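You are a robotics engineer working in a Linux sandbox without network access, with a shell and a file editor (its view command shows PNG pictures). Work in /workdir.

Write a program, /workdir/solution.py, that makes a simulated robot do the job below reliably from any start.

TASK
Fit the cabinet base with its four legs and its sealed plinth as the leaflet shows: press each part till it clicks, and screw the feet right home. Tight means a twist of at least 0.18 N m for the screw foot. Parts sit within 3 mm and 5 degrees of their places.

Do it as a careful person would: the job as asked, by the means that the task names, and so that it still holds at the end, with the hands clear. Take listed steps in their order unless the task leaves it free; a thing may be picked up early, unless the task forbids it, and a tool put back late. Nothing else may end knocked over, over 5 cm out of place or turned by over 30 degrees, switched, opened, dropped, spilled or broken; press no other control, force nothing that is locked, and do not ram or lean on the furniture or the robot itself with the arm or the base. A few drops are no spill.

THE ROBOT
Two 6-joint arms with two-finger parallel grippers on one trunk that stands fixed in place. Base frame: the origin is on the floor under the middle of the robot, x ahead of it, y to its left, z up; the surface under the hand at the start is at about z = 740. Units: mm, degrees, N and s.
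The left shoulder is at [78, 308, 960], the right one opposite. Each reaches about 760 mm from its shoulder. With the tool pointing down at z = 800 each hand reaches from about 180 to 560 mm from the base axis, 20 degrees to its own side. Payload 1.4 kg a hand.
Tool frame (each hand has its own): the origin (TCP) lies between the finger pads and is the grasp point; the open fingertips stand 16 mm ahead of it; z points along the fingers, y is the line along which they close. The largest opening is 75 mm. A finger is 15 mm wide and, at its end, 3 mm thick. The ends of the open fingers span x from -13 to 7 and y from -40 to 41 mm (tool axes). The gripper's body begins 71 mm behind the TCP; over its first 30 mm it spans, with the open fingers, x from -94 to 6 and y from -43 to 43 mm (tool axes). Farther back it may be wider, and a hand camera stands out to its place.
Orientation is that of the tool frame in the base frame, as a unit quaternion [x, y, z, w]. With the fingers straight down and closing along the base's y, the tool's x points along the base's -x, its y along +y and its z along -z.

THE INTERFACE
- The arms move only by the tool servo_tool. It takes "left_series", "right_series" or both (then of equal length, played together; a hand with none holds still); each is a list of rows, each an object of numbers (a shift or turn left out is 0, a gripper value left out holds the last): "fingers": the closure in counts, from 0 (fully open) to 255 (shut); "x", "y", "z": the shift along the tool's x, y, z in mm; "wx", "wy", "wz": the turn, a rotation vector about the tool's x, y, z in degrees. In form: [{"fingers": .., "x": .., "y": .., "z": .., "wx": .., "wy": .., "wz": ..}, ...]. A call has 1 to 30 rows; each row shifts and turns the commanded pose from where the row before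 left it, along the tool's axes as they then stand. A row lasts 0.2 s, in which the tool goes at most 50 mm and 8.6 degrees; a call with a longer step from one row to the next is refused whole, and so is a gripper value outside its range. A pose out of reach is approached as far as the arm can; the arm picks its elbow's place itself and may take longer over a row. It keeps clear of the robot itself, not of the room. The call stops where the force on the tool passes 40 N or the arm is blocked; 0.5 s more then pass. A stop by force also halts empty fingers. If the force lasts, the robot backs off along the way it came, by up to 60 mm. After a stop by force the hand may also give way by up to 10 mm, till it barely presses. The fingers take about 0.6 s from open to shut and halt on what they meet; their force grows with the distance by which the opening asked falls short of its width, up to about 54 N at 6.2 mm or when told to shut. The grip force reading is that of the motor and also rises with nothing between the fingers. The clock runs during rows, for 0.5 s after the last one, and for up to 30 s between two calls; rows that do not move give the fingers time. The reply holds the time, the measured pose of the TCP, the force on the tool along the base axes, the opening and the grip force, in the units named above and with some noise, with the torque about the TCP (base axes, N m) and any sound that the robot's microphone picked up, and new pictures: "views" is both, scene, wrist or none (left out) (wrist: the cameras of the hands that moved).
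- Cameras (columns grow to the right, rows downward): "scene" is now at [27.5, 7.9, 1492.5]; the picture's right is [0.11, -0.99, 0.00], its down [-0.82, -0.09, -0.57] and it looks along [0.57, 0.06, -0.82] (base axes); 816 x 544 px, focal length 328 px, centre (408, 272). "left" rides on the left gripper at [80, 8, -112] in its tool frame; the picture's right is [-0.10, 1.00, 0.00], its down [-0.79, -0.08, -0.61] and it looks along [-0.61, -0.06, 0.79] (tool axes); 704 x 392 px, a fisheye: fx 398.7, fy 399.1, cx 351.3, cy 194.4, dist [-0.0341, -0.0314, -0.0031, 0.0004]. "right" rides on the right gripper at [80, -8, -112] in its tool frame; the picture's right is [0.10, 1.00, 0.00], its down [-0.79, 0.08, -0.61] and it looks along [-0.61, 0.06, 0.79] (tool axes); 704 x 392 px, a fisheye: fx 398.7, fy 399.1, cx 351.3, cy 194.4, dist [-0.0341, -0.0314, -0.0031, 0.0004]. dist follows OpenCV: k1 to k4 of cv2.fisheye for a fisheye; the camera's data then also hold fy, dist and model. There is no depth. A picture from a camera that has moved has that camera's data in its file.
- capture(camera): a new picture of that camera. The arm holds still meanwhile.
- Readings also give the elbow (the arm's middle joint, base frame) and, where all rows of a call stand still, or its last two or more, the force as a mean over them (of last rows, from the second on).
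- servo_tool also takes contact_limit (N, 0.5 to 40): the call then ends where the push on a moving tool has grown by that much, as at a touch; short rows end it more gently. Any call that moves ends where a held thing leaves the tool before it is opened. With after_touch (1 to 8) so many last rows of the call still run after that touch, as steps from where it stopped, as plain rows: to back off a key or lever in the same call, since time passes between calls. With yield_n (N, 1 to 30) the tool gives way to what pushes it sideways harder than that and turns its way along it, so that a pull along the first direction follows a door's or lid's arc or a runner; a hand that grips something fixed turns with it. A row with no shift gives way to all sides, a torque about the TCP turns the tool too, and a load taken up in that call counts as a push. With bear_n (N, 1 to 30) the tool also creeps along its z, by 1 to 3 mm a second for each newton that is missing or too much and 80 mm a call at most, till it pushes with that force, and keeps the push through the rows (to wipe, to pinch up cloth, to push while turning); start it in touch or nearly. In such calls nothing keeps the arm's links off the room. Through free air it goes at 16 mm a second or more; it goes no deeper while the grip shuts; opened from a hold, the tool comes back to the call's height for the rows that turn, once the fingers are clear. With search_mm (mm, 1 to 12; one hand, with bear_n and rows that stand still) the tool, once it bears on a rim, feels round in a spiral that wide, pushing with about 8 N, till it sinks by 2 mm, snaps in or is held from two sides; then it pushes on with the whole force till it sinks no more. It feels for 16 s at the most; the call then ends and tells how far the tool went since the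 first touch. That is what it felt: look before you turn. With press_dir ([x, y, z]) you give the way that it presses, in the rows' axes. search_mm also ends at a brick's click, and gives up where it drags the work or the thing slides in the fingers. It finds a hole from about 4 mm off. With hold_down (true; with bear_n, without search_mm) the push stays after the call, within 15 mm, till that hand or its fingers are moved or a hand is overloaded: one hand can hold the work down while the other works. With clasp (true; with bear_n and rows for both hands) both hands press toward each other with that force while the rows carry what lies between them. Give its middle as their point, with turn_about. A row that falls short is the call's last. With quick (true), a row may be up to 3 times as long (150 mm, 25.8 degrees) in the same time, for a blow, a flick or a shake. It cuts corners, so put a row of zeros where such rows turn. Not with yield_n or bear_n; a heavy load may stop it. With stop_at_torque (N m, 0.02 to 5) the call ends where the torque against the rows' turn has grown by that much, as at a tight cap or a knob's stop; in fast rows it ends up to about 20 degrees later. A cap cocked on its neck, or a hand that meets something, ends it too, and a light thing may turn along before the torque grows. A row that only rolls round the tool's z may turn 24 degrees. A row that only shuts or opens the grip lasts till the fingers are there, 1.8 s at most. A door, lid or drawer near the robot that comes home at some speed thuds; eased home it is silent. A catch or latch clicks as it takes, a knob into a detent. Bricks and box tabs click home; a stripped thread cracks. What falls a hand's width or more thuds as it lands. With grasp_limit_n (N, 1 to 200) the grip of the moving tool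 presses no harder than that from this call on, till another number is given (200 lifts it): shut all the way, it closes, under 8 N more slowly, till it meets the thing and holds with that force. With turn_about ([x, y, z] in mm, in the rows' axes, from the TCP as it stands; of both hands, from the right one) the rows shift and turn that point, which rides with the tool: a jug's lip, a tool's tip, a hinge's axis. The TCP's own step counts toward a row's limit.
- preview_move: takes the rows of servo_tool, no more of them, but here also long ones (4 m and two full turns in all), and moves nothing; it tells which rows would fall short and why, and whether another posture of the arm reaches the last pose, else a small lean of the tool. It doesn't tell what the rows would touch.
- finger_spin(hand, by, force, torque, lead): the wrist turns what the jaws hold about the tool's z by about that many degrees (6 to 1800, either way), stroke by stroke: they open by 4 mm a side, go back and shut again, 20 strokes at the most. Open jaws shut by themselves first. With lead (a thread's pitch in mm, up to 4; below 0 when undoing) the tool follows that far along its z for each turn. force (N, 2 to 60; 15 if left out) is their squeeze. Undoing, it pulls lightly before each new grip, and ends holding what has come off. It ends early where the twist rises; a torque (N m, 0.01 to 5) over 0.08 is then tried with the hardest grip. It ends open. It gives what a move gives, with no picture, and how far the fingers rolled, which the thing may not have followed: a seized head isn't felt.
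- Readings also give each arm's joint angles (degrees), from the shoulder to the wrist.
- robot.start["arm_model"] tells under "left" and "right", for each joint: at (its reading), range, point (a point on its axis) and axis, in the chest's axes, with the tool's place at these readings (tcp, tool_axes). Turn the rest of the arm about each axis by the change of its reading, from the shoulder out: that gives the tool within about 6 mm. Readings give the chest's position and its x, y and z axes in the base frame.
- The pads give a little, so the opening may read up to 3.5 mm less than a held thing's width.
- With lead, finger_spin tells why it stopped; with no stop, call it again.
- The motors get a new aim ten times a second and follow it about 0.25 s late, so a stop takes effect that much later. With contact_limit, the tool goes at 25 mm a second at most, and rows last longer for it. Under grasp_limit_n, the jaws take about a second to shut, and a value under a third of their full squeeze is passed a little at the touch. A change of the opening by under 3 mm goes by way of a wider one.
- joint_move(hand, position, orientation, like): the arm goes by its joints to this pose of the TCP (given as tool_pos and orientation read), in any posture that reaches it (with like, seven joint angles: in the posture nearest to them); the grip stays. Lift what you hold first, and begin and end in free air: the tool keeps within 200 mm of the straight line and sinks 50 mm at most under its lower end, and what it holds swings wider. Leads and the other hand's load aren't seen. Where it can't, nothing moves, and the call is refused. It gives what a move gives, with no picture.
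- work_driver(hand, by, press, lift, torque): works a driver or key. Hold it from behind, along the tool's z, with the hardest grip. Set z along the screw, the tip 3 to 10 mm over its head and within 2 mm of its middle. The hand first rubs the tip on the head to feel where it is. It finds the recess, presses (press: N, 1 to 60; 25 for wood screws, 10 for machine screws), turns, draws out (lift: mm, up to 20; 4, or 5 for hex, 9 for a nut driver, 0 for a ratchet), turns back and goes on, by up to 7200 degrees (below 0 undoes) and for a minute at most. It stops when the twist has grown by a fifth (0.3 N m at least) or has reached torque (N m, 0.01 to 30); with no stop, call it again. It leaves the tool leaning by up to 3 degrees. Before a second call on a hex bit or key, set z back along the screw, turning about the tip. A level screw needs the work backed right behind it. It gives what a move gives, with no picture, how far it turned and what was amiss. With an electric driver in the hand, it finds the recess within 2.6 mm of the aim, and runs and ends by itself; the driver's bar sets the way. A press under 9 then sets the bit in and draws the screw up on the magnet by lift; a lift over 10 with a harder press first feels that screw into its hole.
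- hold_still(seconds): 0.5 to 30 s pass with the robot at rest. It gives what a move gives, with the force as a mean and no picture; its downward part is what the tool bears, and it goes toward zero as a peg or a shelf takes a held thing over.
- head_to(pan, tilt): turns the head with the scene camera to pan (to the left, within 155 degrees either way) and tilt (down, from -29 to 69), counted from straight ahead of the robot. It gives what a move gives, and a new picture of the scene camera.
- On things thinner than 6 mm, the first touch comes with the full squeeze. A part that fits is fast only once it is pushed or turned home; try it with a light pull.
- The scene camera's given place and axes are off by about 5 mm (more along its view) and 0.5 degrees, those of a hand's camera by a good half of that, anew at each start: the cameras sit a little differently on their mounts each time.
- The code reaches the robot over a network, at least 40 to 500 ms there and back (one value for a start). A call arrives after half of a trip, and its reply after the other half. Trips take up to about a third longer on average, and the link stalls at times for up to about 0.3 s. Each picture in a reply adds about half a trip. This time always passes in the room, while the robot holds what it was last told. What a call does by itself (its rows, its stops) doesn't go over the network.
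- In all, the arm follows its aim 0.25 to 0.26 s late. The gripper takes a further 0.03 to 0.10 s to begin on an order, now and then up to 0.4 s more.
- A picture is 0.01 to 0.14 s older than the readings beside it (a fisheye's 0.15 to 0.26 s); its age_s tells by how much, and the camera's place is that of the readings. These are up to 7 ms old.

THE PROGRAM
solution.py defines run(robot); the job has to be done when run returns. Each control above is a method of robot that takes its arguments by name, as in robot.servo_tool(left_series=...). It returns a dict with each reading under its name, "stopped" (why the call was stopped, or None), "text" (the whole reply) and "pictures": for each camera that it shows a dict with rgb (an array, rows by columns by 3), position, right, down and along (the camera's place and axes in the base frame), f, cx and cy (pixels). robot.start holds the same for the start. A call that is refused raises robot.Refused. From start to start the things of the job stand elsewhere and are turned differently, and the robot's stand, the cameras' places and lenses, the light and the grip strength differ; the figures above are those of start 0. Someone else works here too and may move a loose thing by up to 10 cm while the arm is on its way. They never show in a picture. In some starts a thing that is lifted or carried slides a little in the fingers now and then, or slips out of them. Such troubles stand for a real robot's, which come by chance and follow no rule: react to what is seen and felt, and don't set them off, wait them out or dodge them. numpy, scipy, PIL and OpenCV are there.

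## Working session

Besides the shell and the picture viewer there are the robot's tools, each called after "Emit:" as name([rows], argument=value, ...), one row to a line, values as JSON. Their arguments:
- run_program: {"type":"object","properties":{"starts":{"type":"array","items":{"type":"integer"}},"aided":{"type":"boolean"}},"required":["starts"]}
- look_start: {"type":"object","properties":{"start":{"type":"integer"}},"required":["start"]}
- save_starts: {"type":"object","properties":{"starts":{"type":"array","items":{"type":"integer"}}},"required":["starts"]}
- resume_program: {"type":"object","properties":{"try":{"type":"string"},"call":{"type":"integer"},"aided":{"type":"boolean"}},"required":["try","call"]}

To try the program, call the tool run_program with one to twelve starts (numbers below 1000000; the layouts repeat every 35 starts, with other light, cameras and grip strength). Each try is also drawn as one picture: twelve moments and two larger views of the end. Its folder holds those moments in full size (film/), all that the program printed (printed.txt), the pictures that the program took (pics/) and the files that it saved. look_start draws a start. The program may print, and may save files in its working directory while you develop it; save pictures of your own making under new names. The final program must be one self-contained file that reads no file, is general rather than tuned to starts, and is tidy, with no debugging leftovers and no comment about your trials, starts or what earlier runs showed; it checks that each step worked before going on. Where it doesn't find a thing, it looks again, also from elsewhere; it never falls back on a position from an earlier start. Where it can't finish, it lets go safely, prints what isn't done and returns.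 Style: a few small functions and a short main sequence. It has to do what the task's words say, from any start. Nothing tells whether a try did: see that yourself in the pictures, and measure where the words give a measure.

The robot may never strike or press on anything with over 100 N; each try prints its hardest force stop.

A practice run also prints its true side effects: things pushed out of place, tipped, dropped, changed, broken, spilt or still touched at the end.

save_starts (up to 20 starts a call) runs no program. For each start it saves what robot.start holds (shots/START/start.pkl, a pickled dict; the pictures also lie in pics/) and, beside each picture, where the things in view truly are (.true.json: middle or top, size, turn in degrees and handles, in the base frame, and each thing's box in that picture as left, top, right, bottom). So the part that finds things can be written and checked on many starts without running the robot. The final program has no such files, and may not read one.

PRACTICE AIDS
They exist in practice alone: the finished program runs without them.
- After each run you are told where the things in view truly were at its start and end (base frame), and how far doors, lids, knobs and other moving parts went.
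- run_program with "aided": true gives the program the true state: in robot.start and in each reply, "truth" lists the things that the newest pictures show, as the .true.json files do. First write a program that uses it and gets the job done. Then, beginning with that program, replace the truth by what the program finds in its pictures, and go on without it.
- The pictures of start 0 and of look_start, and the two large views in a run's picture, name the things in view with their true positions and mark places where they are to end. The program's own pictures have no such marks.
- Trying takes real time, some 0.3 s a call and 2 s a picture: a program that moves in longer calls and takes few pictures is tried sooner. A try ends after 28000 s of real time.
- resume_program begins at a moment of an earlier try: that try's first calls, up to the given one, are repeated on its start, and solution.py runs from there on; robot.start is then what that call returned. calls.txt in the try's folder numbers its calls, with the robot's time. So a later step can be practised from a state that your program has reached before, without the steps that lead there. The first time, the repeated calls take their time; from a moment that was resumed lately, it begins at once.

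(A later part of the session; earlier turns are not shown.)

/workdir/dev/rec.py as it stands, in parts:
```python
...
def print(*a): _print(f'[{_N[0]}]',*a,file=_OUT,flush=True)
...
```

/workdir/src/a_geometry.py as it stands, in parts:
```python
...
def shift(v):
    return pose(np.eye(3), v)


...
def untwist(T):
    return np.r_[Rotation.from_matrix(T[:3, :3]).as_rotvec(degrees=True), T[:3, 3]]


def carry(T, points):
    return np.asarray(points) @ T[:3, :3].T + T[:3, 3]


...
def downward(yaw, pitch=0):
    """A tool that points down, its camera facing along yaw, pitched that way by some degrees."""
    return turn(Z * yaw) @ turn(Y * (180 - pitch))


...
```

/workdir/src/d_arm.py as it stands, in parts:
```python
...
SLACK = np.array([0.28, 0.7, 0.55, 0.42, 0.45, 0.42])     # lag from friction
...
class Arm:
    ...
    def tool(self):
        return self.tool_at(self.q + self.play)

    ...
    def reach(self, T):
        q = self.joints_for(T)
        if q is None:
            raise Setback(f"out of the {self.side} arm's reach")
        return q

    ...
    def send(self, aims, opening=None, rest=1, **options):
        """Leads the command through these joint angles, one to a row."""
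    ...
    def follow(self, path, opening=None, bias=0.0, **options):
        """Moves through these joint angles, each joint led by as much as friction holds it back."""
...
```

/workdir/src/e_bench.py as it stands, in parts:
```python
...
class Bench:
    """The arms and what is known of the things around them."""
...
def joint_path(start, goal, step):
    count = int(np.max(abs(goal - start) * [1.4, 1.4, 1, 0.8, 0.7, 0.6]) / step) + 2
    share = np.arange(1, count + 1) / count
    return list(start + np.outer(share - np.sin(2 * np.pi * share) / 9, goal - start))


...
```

```bash
cd /workdir && cat src/e_bench.py src/f_calibrate.py src/h_grasp.py
```

```text
# ---------------------------------------------------------------- the bench: keeping clear

READY = np.array([0, 0, 15, 65, 0, 0.0])    # a posture with the hand high above the bench


class Bench:
    """The arms and what is known of the things around them."""

    def __init__(self, robot):
        self.robot = robot
        self.arms = [Arm(robot, "left"), Arm(robot, "right")]
        self.things = [Thing(STAND, np.eye(4))]
        self.panel = None
        self.scene_error = np.eye(4)

    def other(self, arm):
        return self.arms[arm is self.arms[0]]

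    def all(self, shape, fitted=False):
        return [thing for thing in self.things if thing.shape is shape and thing.fitted == fitted]

    def clearance(self, balls, ignore=()):
        """For each set of balls, the gap to the table and to the things on it."""
        balls = np.array(balls)
        gaps = balls[..., 2] - balls[..., 3] - TABLE
        for thing in self.things:
            if thing in ignore or any(thing is arm.held for arm in self.arms):
                continue
            near = norm(balls[..., :3] - thing.at, axis=-1) < thing.shape.radius + 70
            if near.any():
                gap = thing.shape.distance(carry(inv(thing.T), balls[near][:, :3])) - balls[near][:, 3]
                gaps[near] = np.minimum(gaps[near], gap)
        return gaps.min(-1)

    def move_panel(self, T):
        change, self.panel.T = T @ inv(self.panel.T), T
        for thing in self.things:
            if thing.fitted:
                thing.T = change @ thing.T

    def scene(self):
        view = View(self.robot.capture(camera="scene")["pictures"]["scene"])
        view.T = view.T @ self.scene_error
        return view


def gap_between(some, others):
    return (norm(some[..., None, :3] - others[:, :3], axis=-1) - some[..., 3:] - others[:, 3]).min((-1, -2))


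def loaded_balls(arm, q, opening):
    """The arm's balls, with those of the thing that it holds."""
    balls = arm.balls(q, opening)
    if arm.held is None:
        return balls
    points = arm.held.shape.points
    points = carry(arm.tool_at(q) @ arm.grip, points[::max(3, len(points) // 150)])
    return np.vstack([balls, np.c_[points, np.full(len(points), 2)]])


def joint_path(start, goal, step):
    count = int(np.max(abs(goal - start) * [1.4, 1.4, 1, 0.8, 0.7, 0.6]) / step) + 2
    share = np.arange(1, count + 1) / count
    return list(start + np.outer(share - np.sin(2 * np.pi * share) / 9, goal - start))


def ways_up(arm, q):
    """Postures above this one, from near to far."""
    T = arm.tool_at(q)
    inward = unit((arm.base - T[:3, 3]) * [1, 1, 0])
    raised = [arm.joints_for(shift(up * Z + back * inward) @ T, 1)
              for up, back in ((50, 0), (50, 30), (110, 0), (110, 50), (160, 100))]
    ready = [np.r_[q[0], READY[1:5], q[5]], np.r_[q[0], -20, 25, 50, 0, q[5]]]
    return [q] + [posture for posture in raised if posture is not None] + ready


def route(bench, arm, goal, opening):
    """The shortest of some routes by raised postures that keeps clear of everything."""
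    other = bench.other(arm)
    other_balls, known = loaded_balls(other, other.q, other.width)[::-2], {}

    def gaps(path):
        balls = np.array([loaded_balls(arm, q, opening) for q in path])
        return np.minimum(bench.clearance(balls), gap_between(balls[:, ::-2], other_balls))

    def clear(a, b):
        if (id(a), id(b)) not in known:
            path = joint_path(a, b, 3)
            tools = [arm.tool_at(q) for q in path]
            wanted = [[min(18, gap - 2 + apart(T, end) / 8) for T in tools] for end, gap in ends]
            known[id(a), id(b)] = (gaps(path) > np.min(wanted, 0)).all()
        return known[id(a), id(b)]

    ends = list(zip((arm.tool_at(arm.q), arm.tool_at(goal)), gaps([arm.q, goal])))
    routes = [[arm.q, a, b, goal] for a, b in product(ways_up(arm, arm.q), ways_up(arm, goal))]
    for stops in sorted(routes, key=lambda stops: norm(np.diff(stops, axis=0), axis=1).sum()):
        if all(clear(a, b) for a, b in zip(stops, stops[1:]) if a is not b):
            return stops
    raise Setback(f"no clear route for the {arm.side} arm")


def travel(bench, arm, goal, opening=None):
    """Takes the arm through free air to these joint angles."""
    stops = route(bench, arm, goal, max(arm.width, opening or 0))
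    step = 4.5 if arm.held else 7
    arm.follow([q for a, b in zip(stops, stops[1:]) if a is not b for q in joint_path(a, b, step)], opening)


def park(bench, arm):
    goal = READY + [75 * arm.outward, 0, 0, 0, 0, 0]
    if abs(goal - arm.q).max() > 5:
        travel(bench, arm, goal)


def vantages(bench, arm, point, distances, gap=30):
    """Postures in free air from which the hand's camera looks at a point."""
    other = bench.other(arm)
    other_balls, postures = loaded_balls(other, other.q, other.width), []
    for yaw, pitch, lean, distance in product(range(-150, 151, 30), (-15, 5, 25), (-25, 0, 25), distances):
        T = shift(point) @ downward(yaw, pitch) @ turn(X * lean)
        q = arm.joints_for(T @ shift(distance * np.array([0.42, 0, -0.9]) - arm.mount[:3, 3]), 6)
        if q is not None:
            balls = arm.balls(q, OPEN)
            if min(bench.clearance(balls), gap_between(balls, other_balls)) > gap:
                postures.append(q)
    return postures


# ---------------------------------------------------------------- calibration on the panel

CELL = 2.0   # mm a pixel of a plan view


def plan_points(cells, height):
    cells = np.asarray(cells, float)
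    return np.stack([100 + CELL * cells[..., 1], CELL * cells[..., 0] - 900, 0 * cells[..., 0] + height], -1)


def plan_view(view, height):
    """The scene picture as a map of the level plane at this height."""
    cells = np.dstack(np.meshgrid(np.arange(1800 / CELL), np.arange(850 / CELL)))
    return sample(view.rgb, view.project(plan_points(cells, height)))


def patches(mask, least):
    """The pixels of each connected patch of a mask, the largest first."""
    count, labels, stats, _ = cv2.connectedComponentsWithStats(np.uint8(mask))
    order = sorted(range(1, count), key=lambda k: -stats[k, 4])
    return [np.argwhere(labels == k)[:, ::-1] for k in order if stats[k, 4] >= least]


def box_around(cells, height):
    """The pose (x along its length), length and width of the least rectangle round a patch."""
    a, b, c, _ = plan_points(cv2.boxPoints(cv2.minAreaRect(np.float32(cells))), height)
    short, long = sorted((a - b, c - b), key=norm)
    return aligned((a + c) / 2, Z, np.cross(Z, long)), norm(long), norm(short)


def find_panel(view):
    """The panel's pose in a scene picture, found by its blue stripe."""
    red, _, blue = np.moveaxis(plan_view(view, TABLE + 18), 2, 0)
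    fits = []
    for cells in patches((blue > 1.5 * red) & (blue > 80), 250):
        T, length, width = box_around(cells, TABLE + 18)
        for angle in (0, 180) if length < 330 and width < 35 else ():
            guess = slide(view, PANEL, T @ turn(Z * angle) @ shift(-124 * Y), 6 + (310 - min(length, 300)) / 4, 1.5)[1]
            fits.append(fit([view], PANEL, guess, (0.6, 0.6, 5, 20, 20, 10), (6, 4, 3, 2)))
    best = max(fits, key=lambda found: found.support, default=None)
    return best.T if best and best.support > 0.4 else None


def calibration_views(bench, arm):
    """Pictures of the panel from postures that differ as much as they can."""
    options = [q for q in vantages(bench, arm, bench.panel.at, (310, 370, 440), 45) if arm.tool_at(q)[2, 3] > 900]
    if len(options) < 10:
        raise Setback("the panel is out of reach")
    chosen = [options[len(options) // 2]]
    while len(chosen) < 10:
        chosen.append(max(options, key=lambda q: norm((q - chosen) * [1, 1, 1, 1, 1, 0.5], axis=1).min()))
    views = []
    for q in sorted(chosen, key=lambda q: q[5]):
        travel(bench, arm, q, OPEN)
        views.append(arm.look())
    park(bench, arm)
    return views


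def find_fingers(arm, views):
    """Corrects the camera's mount by where the open fingers appear."""
    marks = []
    for side in (-1, 1):
        for a, b, out, step in [((6, 2.9, 13), (6, 6.8, -9), Y, 1.5), ((6, 10.85, -20), (6, 20.1, -42), Y, 3),
                                ((-8.5, 0, 13), (-34.5, 0, -25), -Y, 3), ((6, 0.3, 15.2), (6, 1.8, 15.2), Z, 0.3)]:
            mirror, gap = np.array([1, side, 1]), Y * OPEN / 2
            marks.append(line_edge((a + gap) * mirror, (b + gap) * mirror, out * mirror, step, 1))
    fingers = Shape("fingers", boxes=[(-7, 6, -40, 40, -50, 16)], marks=np.vstack(marks))
    mean = copy(views[0])
    mean.rgb, mean.free, mean.T = np.mean([view.rgb for view in views], 0), np.ones_like(mean.free), arm.mount
    found = fit([mean], fingers, slide(mean, fingers, np.eye(4), 24, 2)[1], (0.2, 0.2, 0.2, 3, 3, 3),
                (12, 8, 5, 3, 2, 2), prior=np.eye(4))
    if found.support < 0.5:
        raise Setback(f"the {arm.side} camera does not show the fingers")
    arm.mount = inv(found.T) @ arm.mount


def adjust(bench, sightings):
    """Fits both arms' errors and the panel's place to the sightings (arm, view, fit) of the panel."""
    spread = np.r_[0.7, 6, 6, np.tile(np.r_[0.5, 0.7, 1.2, 3, 3, 3, 0.01, 0.1, 0.15, 0.25, 0.3, 0.3,
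                                            0.5, 0.8, 0.01, 7, 5, 4, [0.3] * 3, [0.5] * 3], 2)]
    start, x = bench.panel.T, np.r_[0, 0, 0, np.ravel([arm.errors for arm in bench.arms])]
    scatter = np.diag([0.1, 0.1, 0.1, 0.5, 0.5, 0.5]) ** 2
    scales = [np.linalg.cholesky(inv(2 * inv(found.information) + scatter)).T for _, _, found in sightings]

    def misses(x):
        bench.panel.T = start @ twist([0, 0, x[0], x[1], x[2], 0])
        bench.arms[0].errors, bench.arms[1].errors = x[3:].reshape(2, 4, 6)
        return np.array([scale @ untwist(inv(arm.camera_at(view.q) @ inv(view.T) @ found.T) @ bench.panel.T)
                         for scale, (arm, view, found) in zip(scales, sightings)])

    for tolerance in (100, 20, 6, 4, 4):
        miss = misses(x)
        slope = np.array([(misses(x + step) - miss).ravel() / 0.01 for step in 0.01 * np.eye(len(x))])
        weight = np.repeat(1 / (1 + (norm(miss, axis=1) / tolerance) ** 2), 6)
        x = x - solve(slope * weight @ slope.T + np.diag(spread ** -2.0),
                      slope @ (weight * miss.ravel()) + x / spread ** 2)
    return norm(misses(x), axis=1)


def calibrate(bench, scene):
    """Calibrates both arms, their cameras and the scene camera on the panel."""
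    seen, sightings, wide = bench.panel.T, [], (8, 8, 8, 40, 40, 40)
    bench.panel.T = level(seen, TABLE + 18)
    for arm in bench.arms:
        views = calibration_views(bench, arm)
        find_fingers(arm, views)
        for view in views:
            arm.register(view, OPEN)
            guesses = [slide(view, PANEL, seen @ turn(Z * angle), 72, 4)[1] for angle in (-5, 0, 5)]
            fits = [fit([view], PANEL, guess, wide, (20, 14, 10, 6, 3, 2)) for guess in guesses]
            sightings.append((arm, view, max(fits, key=lambda found: found.support)))
    adjust(bench, [sighting for sighting in sightings if sighting[2].support > 0.55])
    sightings = [(arm, arm.register(view, OPEN), fit([view], PANEL, bench.panel.T, wide)) for arm, view, _ in sightings]
    misses = adjust(bench, sightings)
    print('calib', misses, untwist(bench.panel.T))  #DBG
    if np.median(misses.reshape(2, -1), 1).max() > 5:
        raise Setback("the arms could not be calibrated on the panel")
    bench.scene_error = inv(scene.T) @ bench.panel.T @ inv(seen) @ scene.T


# ---------------------------------------------------------------- picking things up

@dataclass(eq=False)
class Grip:
    T: np.ndarray   # the tool's pose in the thing's frame
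    width: float
    cost: float

    @property
    def opening(self):
        return min(OPEN, self.width + 20)


def grips_at(point, width, pitches, yaws=(0,), cost=0):
    return [Grip(shift(point) @ downward(yaw, pitch) @ shift(-PINCH), width, cost + abs(pitch) / 2)
            for yaw, pitch in product(yaws, pitches)]


def grips_along(shape, height, width, yaws):
    """Grips across a long thing; the hand may lean further where it is nearer to an end."""
    body = hand_balls(width)[-13:]
    grips = [grip for x in range(-80, 81, 40)
             for grip in grips_at((x, 0, height), width, range(-30, 71, 10), yaws, abs(x) / 2)]
    return [grip for grip in grips if (shape.distance(carry(grip.T, body[:, :3])) > body[:, 3]).all()]


STEEP = range(-30, 61, 15)
GRIPS = {SOCKET: grips_at(8.5 * Z, 38, range(-40, 71, 10)) + grips_at(-5.5 * Z, 56, range(60, 301, 10)),
         TUBE: grips_at(24 * Z, 32, range(-135, 136, 15)),
         FOOT: grips_at(11.5 * Z, 51, range(-180, 180, 15)),
         CLIP: grips_at(2.5 * Z, 39.5, STEEP, (70, 90, 110, 250, 270, 290))
         + grips_at((0, 8.7, 2.5), 57, STEEP, (0, 180)),
         BOARD: grips_along(BOARD, 28, 16, (0, 180)),
         STRIP: grips_along(STRIP, 1, 20, (0,))}
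SPINS = [turn(Z * angle) for angle in range(0, 360, 15)]
SYMMETRIES = {SOCKET: SPINS, TUBE: SPINS, FOOT: SPINS, CLIP: [np.eye(4), turn(Y * 180)],
              BOARD: [np.eye(4)], STRIP: [np.eye(4), turn(Z * 180)]}


def above(T, height):
    """A tool pose raised in the plane between its fingers."""
    return shift(height * unit(Z - T[:3, 1] * T[2, 1])) @ T


def awkwardness(bench, arm, T, opening, ignore, rise):
    """A cost for working at a tool pose, coming from some way above it (infinite: impossible)."""
    if T[2, 2] > -0.3 or abs(T[2, 1]) > 0.6 or arm.joints_for(T, 4) is None:
        return np.inf
    postures = [arm.joints_for(above(T, up), 4) for up in (0, rise / 2, rise)]
    if any(q is None for q in postures):
        return np.inf
    balls = np.array([arm.balls(q, opening) for q in postures])
    tips = norm(balls[0, :, :3] - T[:3, 3], axis=1) < 55
    gap = min(bench.clearance(balls[:, tips], ignore).min() + 4, bench.clearance(balls[:, ~tips], ignore).min())
    room = np.min([np.array(postures) - arm.limits[0], arm.limits[1] - postures])
    stretch = max(0, -30 - min(q[2] for q in postures))
    return np.inf if gap < 4 else 100 / min(gap, 15) + 100 / room + stretch + abs(postures[0][4:]).sum() / 15


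def ways_to_hold(bench, thing, T, rise=50, holds=None):
    """For each (arm, grip) that can take or leave a thing at a pose: the least cost, and that one
    of the thing's equivalent poses which has it."""
    ways = {}
    for arm, grip in holds or product(bench.arms, GRIPS[thing.shape]):
        for same in (T @ symmetry for symmetry in SYMMETRIES[thing.shape]):
            cost = awkwardness(bench, arm, same @ grip.T, grip.opening, [thing], rise) + grip.cost / 2
            if cost < ways.get((arm, grip), [np.inf])[0]:
                ways[arm, grip] = cost, same
    return ways


SLIPS = np.array([shift(PINCH + (x, 0, z)) @ turn(Y * angle) @ shift(-PINCH)
                  for x, z, _ in disc(12, 1.5) for angle in (-12, -6, 0, 6, 12)])


def check_grip(arm, views):
    """Sees how the held thing sits in the fingers; the first view is the arm's own."""
    shape, spread, views = arm.held.shape, (1, 5, 1, 5, 0.5 * len(views) ** 2, 5), [copy(view) for view in views]
    for view in views:
        view.T = inv(views[0].tool) @ view.T
    found = fit(views, shape, arm.grip, spread, (4, 3, 2))
    for angle in (-7.5, 0, 7.5) if shape in (FOOT, CLIP) else (0,):
        for _, guess in likeliest(views[-1], shape, arm.grip @ turn(Z * angle), SLIPS, 2, 3):
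            slipped = fit(views, shape, guess, spread, (7, 5, 3, 2, 2), prior=arm.grip)
            found = slipped if slipped.support > found.support + 0.01 else found
    [show(f'h{k}', v, [(shape, found.T)]) for k, v in enumerate(views)]; print('  inhand', round(found.support, 2), untwist(inv(arm.grip) @ found.T), arm.width)  #DBG
    arm.grip = found.T


def pick_up(bench, arm, thing, grip):
    travel(bench, arm, arm.reach(above(thing.T @ grip.T, 50)), OPEN)
    view = arm.look()
    found = best_fit(fit([view], thing.shape, slide(view, thing.shape, thing.T @ turn(Z * angle), 30, 1.5)[1],
                         (2, 2, 3, 9, 9, 2), prior=thing.T) for angle in (-7.5, 0, 7.5))
    show('p', view, [(thing.shape, found.T)]); print('pick', thing.shape.name, arm.side, thing.at, round(found.support, 2), untwist(inv(thing.T) @ found.T))  #DBG
    thing.T = aligned(found.T[:3, 3], found.T[:3, 2], thing.T[:3, 1]) if SYMMETRIES[thing.shape] is SPINS else found.T
    arm.move(thing.T @ grip.T, 8, grip.opening)
    arm.settle(thing.T @ grip.T, within=1.2, tries=3)
    arm.set_fingers(0)
    arm.send([], rest=2)
    if abs(arm.width + 1 - grip.width) > 4:
        raise Setback(f"the fingers missed the {thing.shape.name}")
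    arm.held, arm.grip = thing, inv(grip.T)
    arm.move(above(arm.tool, 45), 8)
    if thing.shape.rings:
        check_grip(arm, [arm.look()])


def let_go(arm, rise=50):
    """Eases off, opens the fingers and lifts them clear."""
    arm.relax()
    arm.held.T, arm.held = arm.tool @ arm.grip, None
    arm.set_fingers(arm.width + 20)
    arm.move(above(arm.tool, rise))
```

```bash
cd /workdir && cat src/i_insert.py src/j_screw.py; echo ------; cat dev/rec.py dev/x.py dev/m3.py dev/mk.sh dev/lg.sh dev/lib.py dev/truth.py dev/mr.py
```

```text
# ---------------------------------------------------------------- putting a part in its seat
# A seat is a part's pose in the panel's frame when it is home.

DEPTH = {SOCKET: 11, TUBE: 17, CLIP: 55.5, FOOT: 21.5, BOARD: 13.5, STRIP: 8}   # how far a part goes in


def offset(bench, arm, seat):
    """How far the held thing's lower end is from its place in the seat."""
    tip = arm.held.shape.bottom * Z
    return carry(arm.tool @ arm.grip, tip) - carry(bench.panel.T @ seat, tip)


def hide_arm(view, arm):
    balls = arm.balls(arm.q, arm.width)
    corners = balls[:, None, :3] + balls[:, None, 3:] * np.vstack([np.eye(3), -np.eye(3)])
    for piece in (corners[:-20], corners[-20:-7], corners[-7:]):
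        view.hide(piece.reshape(-1, 3), 3)
    return view


def panel_in(bench, view):
    """The panel's pose as a view has it."""
    screens = [Thing(arm.held.shape, arm.tool @ arm.grip) for arm in bench.arms if arm.held]
    screens += [thing for thing in bench.things if thing.fitted]
    found = fit([view], PANEL, bench.panel.T, (0.3, 0.3, 0.5, 3, 3, 1), screens=screens,
                prior=level(bench.panel.T, TABLE + 18))
    show('t', view, [(PANEL, found.T)]); print('  panel', round(found.support, 2), untwist(inv(bench.panel.T) @ found.T))  #DBG
    return found.T


def sight(bench, arm):
    """Looks at the panel and at the held thing; the other hand watches a long one too."""
    views = [arm.look()]
    bench.move_panel(panel_in(bench, views[0]))
    if not arm.held.shape.rings:
        views.append(hide_arm(bench.other(arm).look(), arm))
        views[1].T = bench.panel.T @ inv(panel_in(bench, views[1])) @ views[1].T
    check_grip(arm, views)


def post_watcher(bench, arm):
    """Takes the other hand to where it best sees the held thing and the panel."""
    watcher = bench.other(arm)
    blank = watcher.look()

    def doubt(q):
        view, total = copy(blank), 0
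        view.T, view.free = watcher.camera_at(q), blank.free.copy()
        hide_arm(view, arm)
        held = Thing(arm.held.shape, shift(-20 * Z) @ arm.tool @ arm.grip)
        for thing, screens in ((held, []), (bench.panel, [held])):
            edges = seen_edges(view, thing.shape, thing.T, screens)
            slopes = edge_slopes(view, edges, held.T) / [1, 1, 2.5, 1, 1, 0.5]
            total += np.trace(inv(slopes.T @ slopes + 0.1 * np.eye(6)))
        return total

    for q in sorted(vantages(bench, watcher, carry(arm.tool, arm.grip[:3, 3]) - 20 * Z, (270, 350), 40), key=doubt)[:5]:
        try:
            print('watch', q, doubt(q))  #DBG
            return travel(bench, watcher, q, OPEN)
        except Setback:
            continue
    raise Setback("the other hand cannot watch")


def hover(bench, arm, seat):
    """Brings the held thing above its seat; gives the handiest of the seat's equivalent poses."""
    thing, rise = arm.held, DEPTH[arm.held.shape] + 25
    hold = arm, Grip(inv(arm.grip), arm.width, 0)
    ways = ways_to_hold(bench, thing, bench.panel.T @ seat, rise, [hold])
    if not ways:
        raise Setback(f"the {thing.shape.name} sits badly in the fingers")
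    stand_off = 12 * Y * (thing.shape is BOARD)
    travel(bench, arm, arm.reach(ways[hold][1] @ shift(stand_off) @ inv(arm.grip) + shift(rise * Z) - np.eye(4)))
    if not thing.shape.rings:
        post_watcher(bench, arm)
    seat = inv(bench.panel.T) @ ways[hold][1]
    sight(bench, arm)
    return seat


def enter(bench, arm, seat, tries=10):
    """Dips the held thing into the seat's mouth, trying round about it until it slips in."""
    shape, depth = arm.held.shape, DEPTH[arm.held.shape]
    for k in range(tries):
        mouth = shift(depth * Z + carry(turn(Z * 137.5 * k), np.sqrt(max(k - 1, 0)) * X)) @ seat
        poised = shift(6 * Z) @ bench.panel.T @ mouth @ inv(arm.grip)
        arm.move(poised, 5)
        arm.settle(poised, 2.5)
        sight(bench, arm)
        state(bench, arm, mouth, 'poised')  #DBG
        tip = carry(arm.grip, (-15 if shape is BOARD else shape.bottom) * Z)
        arm.dip(bench.panel.T @ mouth @ inv(arm.grip), tip, 8, 0.4 if shape.rings else 0.1)
        state(bench, arm, mouth, f'dip {k}')  #DBG
        miss = offset(bench, arm, seat)
        if thread_takes(bench, arm, seat) if shape is FOOT else miss[2] < depth - 4.5 and norm(miss[:2]) < 4:
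            return
        arm.sink(-6)
    raise Setback(f"the {shape.name} does not go in")


def push(bench, arm, seat, force):
    """Bears down on the held thing with a force, following it down."""
    height = max(offset(bench, arm, seat)[2] - 3, 0)
    q = arm.reach(shift(height * Z) @ bench.panel.T @ seat @ inv(arm.grip))
    arm.send([q + arm.lead_for(q, carry(arm.grip, arm.held.shape.bottom * Z), -force * Z)] * 2)
    state(bench, arm, seat, f'push {force}')  #DBG


def press_home(bench, arm, seat, clicks):
    if offset(bench, arm, seat)[2] > 12:
        arm.move(shift(5 * Z) @ bench.panel.T @ seat @ inv(arm.grip), 5)
    for force in (4, 8, 12) if arm.held.shape is CLIP else (4, 8, 12, 16, 20, 24):
        if arm.clicks > clicks:
            break
        push(bench, arm, seat, force)


# ---------------------------------------------------------------- screwing a foot home

LEAD = 5.0   # mm a turn


def spin(arm, T, grip, angle, step, lead=0.0):
    """As much as can be reached of the path that turns a grip clockwise about a pose's axis."""
    path = []
    for turned in np.linspace(0, angle, int(abs(angle) / step) + 2)[1:]:
        q = arm.joints_for(T @ twist([0, 0, -turned, 0, 0, -turned * lead / 360]) @ grip, 1)
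        if q is None:
            break
        path.append(q)
    return path


def thread_takes(bench, arm, seat):
    """Gives the held foot a first turn and tries it with a light pull."""
    foot = shift(-1 * Z) @ arm.tool @ arm.grip
    path = spin(arm, foot, inv(arm.grip), 40, 6, LEAD)
    arm.follow(path, bias=arm.lead_for(arm.q, PINCH, -3 * Z))
    state(bench, arm, seat, 'turned')  #DBG
    arm.relax()
    arm.sink(-5)
    sight(bench, arm)
    state(bench, arm, seat, 'pulled')  #DBG
    return offset(bench, arm, seat)[2] < DEPTH[FOOT] - 0.5


def longest_stroke(bench, arm, foot):
    """The grip (in the foot's frame) from which the arm can turn a foot furthest, and how far."""
    strokes = []
    for grip in grips_at(11.5 * Z, 51, range(-15, 61, 15)):
        tools = [turn(-Z * angle) @ grip.T for angle in range(0, 360, 10)]
        free = [awkwardness(bench, arm, foot.T @ tool, 70, [foot], 30) < 60 for tool in tools]
        strokes += [(10 * (2 * free + [False])[k:].index(False) - 10 - grip.cost, tool) for k, tool in enumerate(tools)]
    angle, tool = max(strokes, key=lambda stroke: stroke[0])
    if angle < 20:
        raise Setback("there is no room to turn the foot")
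    return tool, angle


def foot_height(bench, arm, foot, guess):
    """How far a foot still stands above its seat."""
    view = arm.look()
    bench.move_panel(panel_in(bench, view))
    found = best_fit(fit([view], FOOT, foot.T @ shift(guess * Z) @ turn(Z * angle), (0.3, 0.3, 5, 0.5, 0.5, 4))
                     for angle in (-7.5, 0, 7.5))
    show('f', view, [(FOOT, found.T)]); print('  foot', round(found.support, 2), untwist(inv(foot.T) @ found.T), tr(FOOT, foot.at))  #DBG
    return found.T[2, 3] - foot.at[2]


def screw_home(bench, arm, foot):
    tool, stroke = longest_stroke(bench, arm, foot)
    print('stroke', stroke, tilt(tool))  #DBG
    height = DEPTH[FOOT] - 2
    travel(bench, arm, arm.reach(foot.T @ shift((height + 30) * Z) @ tool), 70)
    arm.move(foot.T @ shift(height * Z) @ tool)
    for _ in range(int(2200 / stroke)):
        height = foot_height(bench, arm, foot, height)
        start, left = foot.T @ shift(height * Z), 360 * height / LEAD
        arm.settle(start @ tool, 1.5, 2)
        arm.set_fingers(0)
        angle, step = (min(stroke, left - 60), 8) if left > 100 else (stroke, 2)
        stopped = arm.follow(spin(arm, start, tool, angle, step, LEAD), bias=arm.lead_for(arm.q, PINCH, -3 * Z),
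                             stop_at_torque=0.25)
        print('   stroke', angle, step, untwist(inv(start) @ arm.tool @ inv(tool)), arm.force, _LOG[-1][2][arm.side + '_torque'])  #DBG
        if stopped:
            for tq in (100, 200, 300, 300, 400, 400, 500, 500):  #DBG
                arm.send([arm.q + arm.lead_for(arm.q, PINCH, -3 * Z, -tq * Z)] * 2); arm.look()  #DBG
                print('   tight', tq, untwist(inv(start) @ arm.tool @ inv(tool)), _LOG[-2][2][arm.side + '_torque'], tr(FOOT, foot.at))  #DBG
            arm.relax()
        arm.set_fingers(70)
        if stopped:
            return arm.move(above(arm.tool, 40))
        height -= angle * LEAD / 360
        arm.follow(spin(arm, foot.T @ shift(height * Z) @ turn(-Z * angle), tool, -angle, 8))
    raise Setback("a foot does not get tight")


------
# ---- development harness
import pickle, sys, time, traceback
np.set_printoptions(precision=1,suppress=True,linewidth=200)
_LOG=[]; _VIEWS=[]; _OUT=open('log.txt','w'); _print=print
def print(*a): _print(f'[{_N[0]}]',*a,file=_OUT,flush=True)
_N=[0]; TRUTH={}
class Rec:
    def __init__(s,r): s._r=r; s.start=r.start; s.Refused=r.Refused; TRUTH['t']=r.start.get('truth')
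    def __getattr__(s,n):
        def f(**k):
            r=getattr(s._r,n)(**k); _N[0]+=1
            if r.get('truth'): TRUTH['t']=r['truth']
            _LOG.append((n,k,{a:b for a,b in r.items() if a!='pictures'}))
            ex=[l for l in r['text'].split('\n') if not l.startswith(('t:','left_','right_','chest','head','taken','stops so far','left joints','right joints'))]
            if ex or r['stopped']: print('   >>',ex,r['stopped'])
            return r
        return f
_look=Arm.look
def _l(s,*a,**k):
    v=_look(s,*a,**k); _VIEWS.append(dict(n=_N[0],side=s.side,T=v.T,q=v.q,tool=v.tool,w=s.width,truth=TRUTH['t'])); v.n=_N[0]; return v
Arm.look=_l
def show(name,view,items,size=420,gamma=.6,pad=1.3,screens=()):
    px=[view.project(seen_edges(view,s,T,screens if k else ())[:,:3]) for k,(s,T) in enumerate(items)]
    a=np.vstack([p for p,(s,T) in zip(px,items) if s is not PANEL or len(items)==1])
    if not len(a): a=np.array([[0,0],[700,390.]])
    c=(a.min(0)+a.max(0))/2; r=max(10,(a.max(0)-a.min(0)).max()/2*pad); k=size/2/r*(-1 if view.lens is not None else 1)
    M=np.array([[k,0,size/2-k*c[0]],[0,k,size/2-k*c[1]]])
    im=(view.rgb[...,::-1]/255)**gamma*255; im[view.free<.5,0]+=25
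    im=np.ascontiguousarray(np.clip(cv2.warpAffine(np.float32(im),M,(size,size),flags=cv2.INTER_CUBIC),0,255).astype(np.uint8))
    for p,col in zip(px,[(0,0,255),(0,255,0),(255,255,0),(0,255,255)]*9):
        for u in p@M[:,:2].T+M[:,2]: cv2.circle(im,tuple(int(x*8) for x in u),7,col,-1,cv2.LINE_AA,3)
    cv2.imwrite(f'd{_N[0]:04d}_{name}.jpg',im)
def dump(bench,name='state'):
    pickle.dump(dict(n=_N[0],things=[(t.shape.name,t.T,t.fitted) for t in bench.things],scene_error=bench.scene_error,
        arms=[{**{k:getattr(a,k) for k in('errors','mount','aim','lean','play','grip')},'held':bench.things.index(a.held) if a.held in bench.things else None} for a in bench.arms]),open(f'{name}{_N[0]:04d}.pkl','wb'))
def restore(robot,S):
    from numpy import array
    robot.start.setdefault('arm_model',S['arm_model']); robot.start['pictures']={h:dict(rgb=np.zeros((9,9,3)),f=1,cx=0,cy=0,position=[0,0,0],along=[0,0,1.],down=[0,1.,0]) for h in('left','right')}
    b=Bench(robot); sh={s.name:s for s in globals().values() if isinstance(s,Shape)}
    b.things=[Thing(sh[n],T,f) for n,T,f in S['things']]; b.panel=[t for t in b.things if t.shape is PANEL][0]; b.scene_error=S['scene_error']
    for a,d in zip(b.arms,S['arms']):
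        a.__dict__.update(d); a.held=None if d['held'] is None else b.things[d['held']]
    _N[0]=S['n']; return b
def harness(main):
    def run(robot):
        t0=time.time(); c0=time.process_time()
        try: main(Rec(robot))
        except Exception: print(traceback.format_exc()); _print('EXC',traceback.format_exc()[-300:])
        print('real',time.time()-t0,'cpu',time.process_time()-c0,'pics',len(_VIEWS))
        pickle.dump((_LOG,_VIEWS),open('log.pkl','wb'))
    return run
def true_things(truth):
    sh={s.name:s for s in (SOCKET,TUBE,FOOT,CLIP,BOARD)}; out=[]
    for t in truth:
        if t['name'] in sh:
            T=shift(t['centre'])@turn(Z*t['yaw'])@shift({'plinth clip':-8.5*Y,'plinth board':5*Y}.get(t['name'],0*Y)); out.append(Thing(sh[t['name']],T))
    return out
def tr(shape,near):
    return [(t['centre'],t['yaw'],t['tilt']) for t in TRUTH['t'] or [] if t['name']=={'sealing strip':'plinth seal'}.get(shape.name,shape.name) and norm(np.array(t['centre'])-near)<50],[(t['centre'][:2],t['yaw']) for t in TRUTH['t'] or [] if 'panel' in t['name']]
def state(b,a,seat,tag=''):
    goal=b.panel.T@seat; P=inv(goal)@a.tool@a.grip; o=offset(b,a,seat); print('   ',tag,o,'rot',untwist(P)[:3],'F',a.force,tr(a.held.shape,goal[:3,3])[0] if tag in('poised','pulled') else '')
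def xfetch(b,shape,seat):
    things=b.all(shape); W=ways_to_hold(b,things[0],b.panel.T@seat,DEPTH[shape]+25); c=[]
    for t in things:
        for h,(cost,T) in ways_to_hold(b,t,t.T,holds=list(W)).items(): c.append((cost+W[h][0],t,T,h))
    cost,t,t.T,(a,g)=min(c,key=lambda c:c[0]); print('plan',round(cost),'pitch',round(180-tilt(g.T)),g.T[:3,3],g.width)
    park(b,b.other(a)); pick_up(b,a,t,g); return a,t,g
def xfit(b,shape,seat,tries=6):
    a,t,g=xfetch(b,shape,seat); s=hover(b,a,seat); a.send([]); dump(b); n=a.clicks; enter(b,a,s,tries)
    if shape is not FOOT: press_home(b,a,s,n); a.relax(); sight(b,a); state(b,a,s,'relaxed')
    let_go(a); t.T=b.panel.T@seat; t.fitted=True; a.look(); print('  true',tr(shape,t.at)); a.send([]); dump(b)
    if shape is FOOT: screw_home(b,a,t); dump(b)
def xseat(shape,k): return shift(HOLES[k]+Z*{SOCKET:6.5,TUBE:45,CLIP:36,FOOT:82}[shape])
@harness
def run(robot):
    b=Bench(robot)
    for a in b.arms: park(b,a)
    sc=b.scene(); b.panel=Thing(PANEL,find_panel(sc)); b.things+=[b.panel]+true_things([t for t in TRUTH['t'] if t['tilt']<5])
    tp=[t for t in TRUTH['t'] if 'panel' in t['name']][0]; TP=shift(np.array(tp['centre'])+9*Z)@turn(Z*tp['yaw'])
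    if tp['centre'][0]==398: b.things+=[Thing(LEAFLET,shift([643,84,740])@turn(Z*-96.6)),Thing(STRIP,shift([523,492,748])@turn(Z*-16))]
    if tp['centre'][0]==373: b.things+=[Thing(STRIP,shift([383,481,748])@turn(Z*152))]
    calibrate(b,sc)
    for t in b.things[2:]: t.T=b.panel.T@inv(TP)@t.T
    for shape in (SOCKET,TUBE,CLIP):
        for k in (0,1): xfit(b,shape,xseat(shape,k))
    xfit(b,FOOT,xseat(FOOT,1))
    xfit(b,BOARD,shift([0,93.3,46]))
    xfit(b,STRIP,shift([0,93.3,92]))
#!/bin/bash
# mk.sh main.py [state.pkl]
cd /workdir; cat src/*.py dev/rec.py dev/x.py > solution.py
if [ -n "$2" ]; then python3 -c "
import pickle,base64
S=pickle.load(open('$2','rb')); S['arm_model']=pickle.load(open('shots/0/start.pkl','rb'))['arm_model']
print('import base64; STATE=pickle.loads(base64.b64decode(%r))'%base64.b64encode(pickle.dumps(S)))" >> solution.py; fi
cat $1 >> solution.py; python3 -m py_compile solution.py
#!/bin/bash
# lg.sh run from to
awk -v a=${2:-0} -v b=${3:-99999} '{n=$1; gsub(/[][]/,"",n); if ($1 !~ /^\[[0-9]+\]$/) n=last; last=n; if (n+0>=a && n+0<=b) print}' /workdir/runs/$1/log.txt | sed -e 's/  */ /g; s/\[ /[/g; s/ \]/]/g; s/own \[[^]]*\]//; s/\.0,/,/g; s/\.0\]/]/g' | cut -c1-${W:-170}
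import glob,sys,pickle,json,os
os.environ['OMP_NUM_THREADS']='1'; os.environ['OPENBLAS_NUM_THREADS']='1'
sys.path.insert(0,'/workdir/dev')
for _f in sorted(glob.glob('/workdir/src/*.py')): exec(compile(open(_f).read(),_f,'exec'))
from mont import montage
np.set_printoptions(precision=2,suppress=True,linewidth=200)
def loadpic(f):
    d=json.load(open(f[:-4]+'.json')); d['rgb']=cv2.imread(f)[...,::-1]; return View(d)
def draw(view,items,size=300,gamma=.6,pad=1.25,flip=True,screens=()):
    px=[view.project(seen_edges(view,s,T,screens)[:,:3]) for s,T in items]
    a=np.vstack(px)
    if not len(a): a=np.array([[0,0],[700,390.]])
    c=(a.min(0)+a.max(0))/2; r=max(10,(a.max(0)-a.min(0)).max()/2*pad); k=size/2/r*(-1 if flip and view.lens is not None else 1)
    M=np.array([[k,0,size/2-k*c[0]],[0,k,size/2-k*c[1]]])
    im=(view.rgb[...,::-1]/255)**gamma*255; im[view.free<.5,0]+=40
    im=np.ascontiguousarray(np.clip(cv2.warpAffine(np.float32(im),M,(size,size),flags=cv2.INTER_CUBIC),0,255).astype(np.uint8))
    for p,col in zip(px,[(0,0,255),(0,255,0),(255,255,0),(0,255,255)]*9):
        for u in p@M[:,:2].T+M[:,2]: cv2.circle(im,tuple(int(x*8) for x in u),7,col,-1,cv2.LINE_AA,3)
    return im
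class FakeRobot:
    def __init__(s,k): s.start=pickle.load(open(f'/workdir/shots/{k}/start.pkl','rb'))
def runviews(R):
    L,V=pickle.load(open(R+'/log.pkl','rb'))
    fs=sorted([f for f in glob.glob(R+'/pics/*.png') if 'scene' not in f and not os.path.basename(f).startswith('000')],key=lambda f:int(os.path.basename(f).split('_')[0]))
    fs=fs[-len(V):]
    for f,v in zip(fs,V): v['f']=f
    return L,V
def getview(v,arm=None):
    w=loadpic(v['f']); w.q=v['q']; w.n=v['n']
    if arm: arm.register(w,v['w'])
    return w
def replay(R,side):
    """yield (call no, aim, q, reply) by integrating rows"""
    k=int(R.split('start')[1].split('_')[0]); L,V=pickle.load(open(R+'/log.pkl','rb')); a=Arm(FakeRobot(k),side); T=a.frames(a.q)[-1]
    for i,(n,kk,r) in enumerate(L):
        if n=='servo_tool' and side+'_series' in kk:
            for row in kk[side+'_series']: T=T@twist([row.get(c,0) for c in ('wx','wy','wz','x','y','z')])
            a.read(r); yield i+1,a.joints_for(T),a.q.copy(),r,a
def loadbench(statefile):
    S=pickle.load(open(statefile,'rb')); k=int(statefile.split('start')[1].split('/')[0].split('_')[0]); b=Bench(FakeRobot(k%35)); sh={s.name:s for s in globals().values() if isinstance(s,Shape)}
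    b.things=[Thing(sh[n],T,f) for n,T,f in S['things']]; b.panel=[t for t in b.things if t.shape is PANEL][0]; b.scene_error=S['scene_error']
    for a,d in zip(b.arms,S['arms']):
        a.__dict__.update(d); a.held=None if d['held'] is None else b.things[d['held']]
    return b
def viewsof(R,b):
    L,V=runviews(R); D={v['n']:v for v in V}
    return (lambda n: getview(D[n],b.arms[D[n]['side']=='right'])),D
def show(*a,**k): pass
import json,pickle
def truth(k):
    th={}
    for c in ['scene','left','right']:
        for t in json.load(open(f'/workdir/shots/{k}/pics/000_{c}.true.json'))['things']:
            th[(t['name'],tuple(t['centre']))]=t
    return list(th.values())
import sys,cv2
from mont import montage
cols=int(sys.argv[1]); sc=float(sys.argv[2]); fs=sys.argv[3:]
def ld(f):
    i=cv2.imread(f)
    if 'left' in f or 'right' in f: i=i[::-1,::-1]
    return cv2.resize(i,None,fx=sc,fy=sc,interpolation=cv2.INTER_AREA if sc<1 else cv2.INTER_CUBIC)
montage([ld(f) for f in fs],cols,'/tmp/m.png',[f.split('/')[-1] for f in fs])
```

```bash
cd /workdir && grep -l search_mm dev/*.py runs/*/calls.txt 2>/dev/null; grep -n "search_mm\|bear_n" dev/*.py | cut -c1-220; ls runs; cat dev/m6.py dev/t29.py
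```

```text
dev/m2.py
dev/m2.py:7:    rep(robot.servo_tool(right_series=[{'x':0}]*5,bear_n=8,search_mm=6),'search')
003_start24
004_start24
005_start15
005_start29
005_start6
006_start29
007_start6
008_start15
008_start6
009_start15
010_start15
011_start15
012_start15
013_start15
014_start17
014_start2
014_start6
015_start15
016_start17
017_start15
017_start17
018_start15
f=lambda v:' '.join(f'{x:5.2f}' if abs(x)>.035 else '    .' for x in v)
@harness
def run(robot):
    b=Bench(robot); a=b.arms[1]; q0=a.reach(shift([420,-150,880])@downward(27,8))
    a.follow(joint_path(a.q,q0,5))
    for j,st,n in ((4,.1,24),(4,-.1,24),(3,.1,24),(3,-.1,24),(0,.05,30),(1,-.1,30),(1,.1,34),(5,.1,24)):
        for k in range(n):
            q=a.q; a.send([a.aim+st*np.eye(6)[j]],rest=1); print(j,'dq',f(a.q-q),'| lead',f(a.aim-a.q))
    for k in range(10):
        q=a.q; a.send([],rest=2); print('still dq',f(a.q-q))
from lib import *
D=[(aim,q) for n,aim,q,r,a in replay('../runs/'+sys.argv[1],'right')]; A=np.array([d[0] for d in D]); Q=np.array([d[1] for d in D])
im=np.full((6*150,1400,3),255,np.uint8)
for j in range(6):
    m=(A[:,j].max()+A[:,j].min())/2; sc=38 if j==1 else 55
    for y in np.arange(-1,1.1,.5): cv2.line(im,(0,int(75+150*j-y*sc)),(1400,int(75+150*j-y*sc)),(225,225,225))
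    for V,c in ((A,(255,0,0)),(Q,(0,0,255))):
        P=np.int32(np.c_[np.arange(len(V))*1400/len(V),75+150*j-(V[:,j]-m)*sc]); cv2.polylines(im,[P],False,c); [cv2.circle(im,tuple(map(int,p)),1,c,-1) for p in P]
cv2.imwrite('/tmp/m.png',im)
```

```bash
cd /workdir && cat dev/m2.py; for r in 009 010 011 012 013; do echo == $r; grep -n -i "search\|sank\|felt\|spiral" runs/${r}_start15/log.txt | cut -c1-400 | head -5; done; cd dev && python3 t29.py 018_start15
```

```text
@harness
def run(robot):
    b=restore(robot,STATE); a=b.arms[1]
    g=twist([0.01817744788070749, 0.1859062917546917, -81.12840707488662, 408.5352757830227, -156.8779795372715, 838.5813231399785])
    def rep(r,tag):
        a.read(r); state(a,g,tag); a.look(); print(r['t'],a.width,a.q,r['right_torque'],tr(FOOT,g[:3,3]))
    rep(robot.servo_tool(right_series=[{'x':0}]*5,bear_n=8,search_mm=6),'search')
    for by in (60,120,360,720,720):
        r=robot.finger_spin(hand='right',by=by,lead=3,torque=0.3); rep(r,by)
    print(TRUTH['t'])
== 009
== 010
== 011
== 012
== 013
2:[245] search tip [ 0.7  3.1 20.4] lean [0.5 0.7] F [ 0.  -0.1  9. ]
```

View /tmp/m.png

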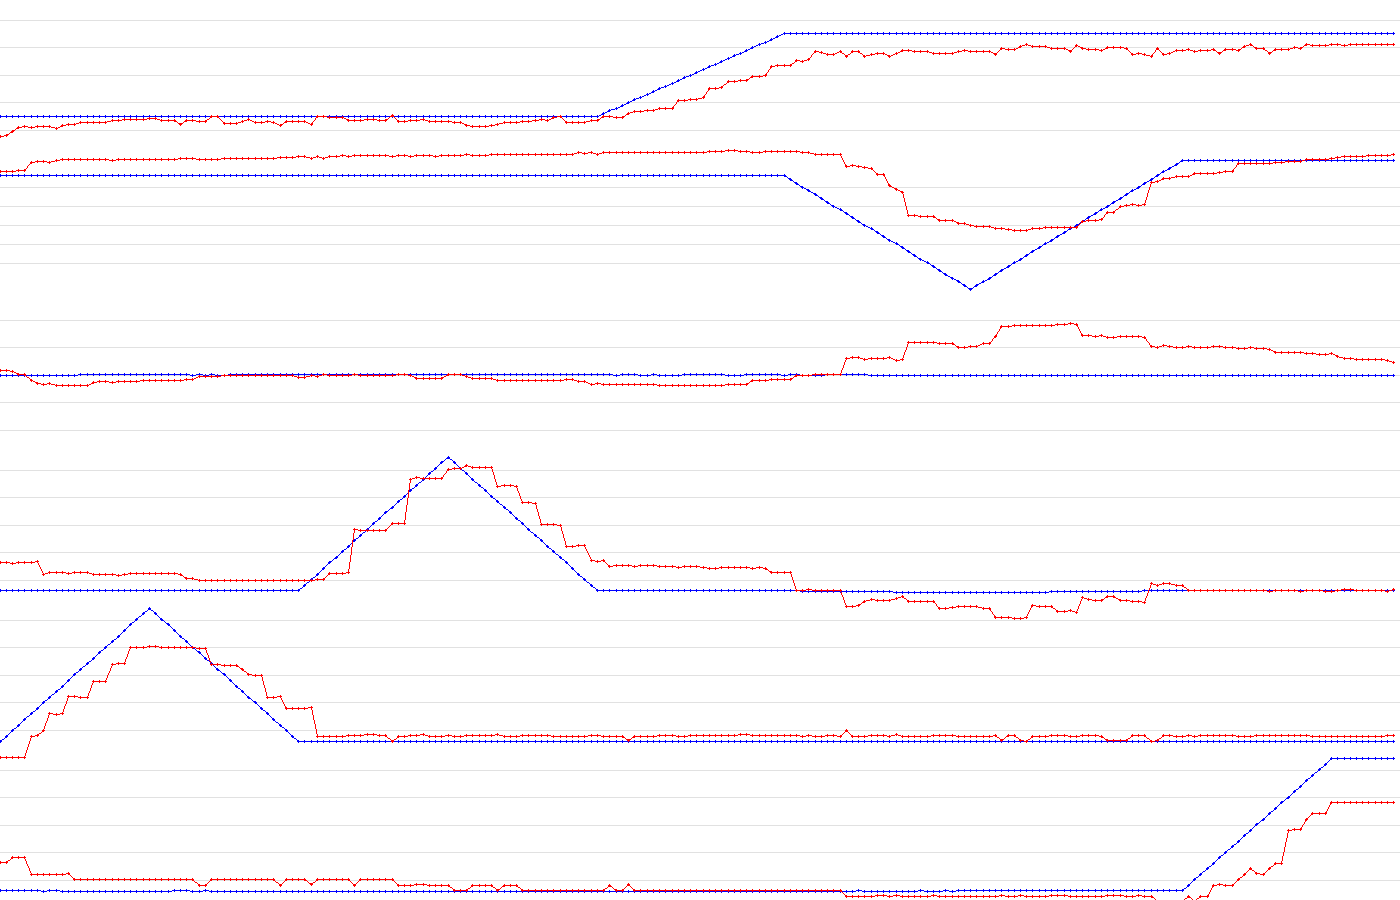

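```bash
cd /workdir && cat > dev/m7.py <<'EOF'
@harness
def run(robot):
    b=Bench(robot); a=b.arms[1]; T0=shift([420,-150,890])@downward(27,12); q0=a.reach(T0)
    a.follow(joint_path(a.q,q0,5)); rng=np.random.default_rng(1)
    P=lambda o,hs:[a.reach(shift(o+h*Z)@T0) for h in hs]
    sw=np.array([1,0,0,0,2,2.])
    def A(o): a.send(P(o,(10,20,15,10,5,0)),rest=0)
    def B(o): a.follow(P(o,(10,20,15,10,5,0)),rest=0)
    def D(o): a.send([q+k*sw for q,k in zip(P(o,(10,20,20,15,10,5,0)),(.5,1,1,.5,0,0,0))],rest=0)
    def D2(o): a.send([q+k*sw for q,k in zip(P(o,(10,20,20,18,16,14,12,10,7.5,5,2.5,0)),(.7,1.5,1.5,1.2,.9,.6,.3,0,0,0,0,0))],rest=0)
    def E(o): a.send([q+k*sw for q,k in zip(P(o,(10,20,20,15,10,5,0)),(.7,1.4,1.4,1.05,.7,.35,0))],rest=0)
    def C(o): a.send([P(o,(0,))[0]+k*SLACK for k in (3,3,-2.4,-2.4,2,2,-1.6,-1.6,1.2,1.2,-.8,-.8,.4,0)],rest=0)
    for nm,f in dict(A=A,B=B,D=D,D2=D2,E=E,C=C).items():
        O=[];M=[];Q=[]
        for k in range(15):
            o=np.r_[rng.uniform(-1.5,1.5,2),0]; f(o); O.append(o[:2]); M.append(np.r_[carry(a.tool,(0,0,30))-carry(T0,(0,0,30)),untwist(a.tool@inv(T0))[:3]]); Q.append(a.q-P(o,(0,))[0])
        O=np.array(O)[1:];M=np.array(M)[1:];Q=np.array(Q)[1:]; M[:,:2]-=O
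        with np.printoptions(precision=2): print(nm,'mean',M.mean(0),'sd',M.std(0),'\n       q',Q.mean(0),Q.std(0))
EOF
dev/mk.sh dev/m7.py
```

```text
(no output)
```

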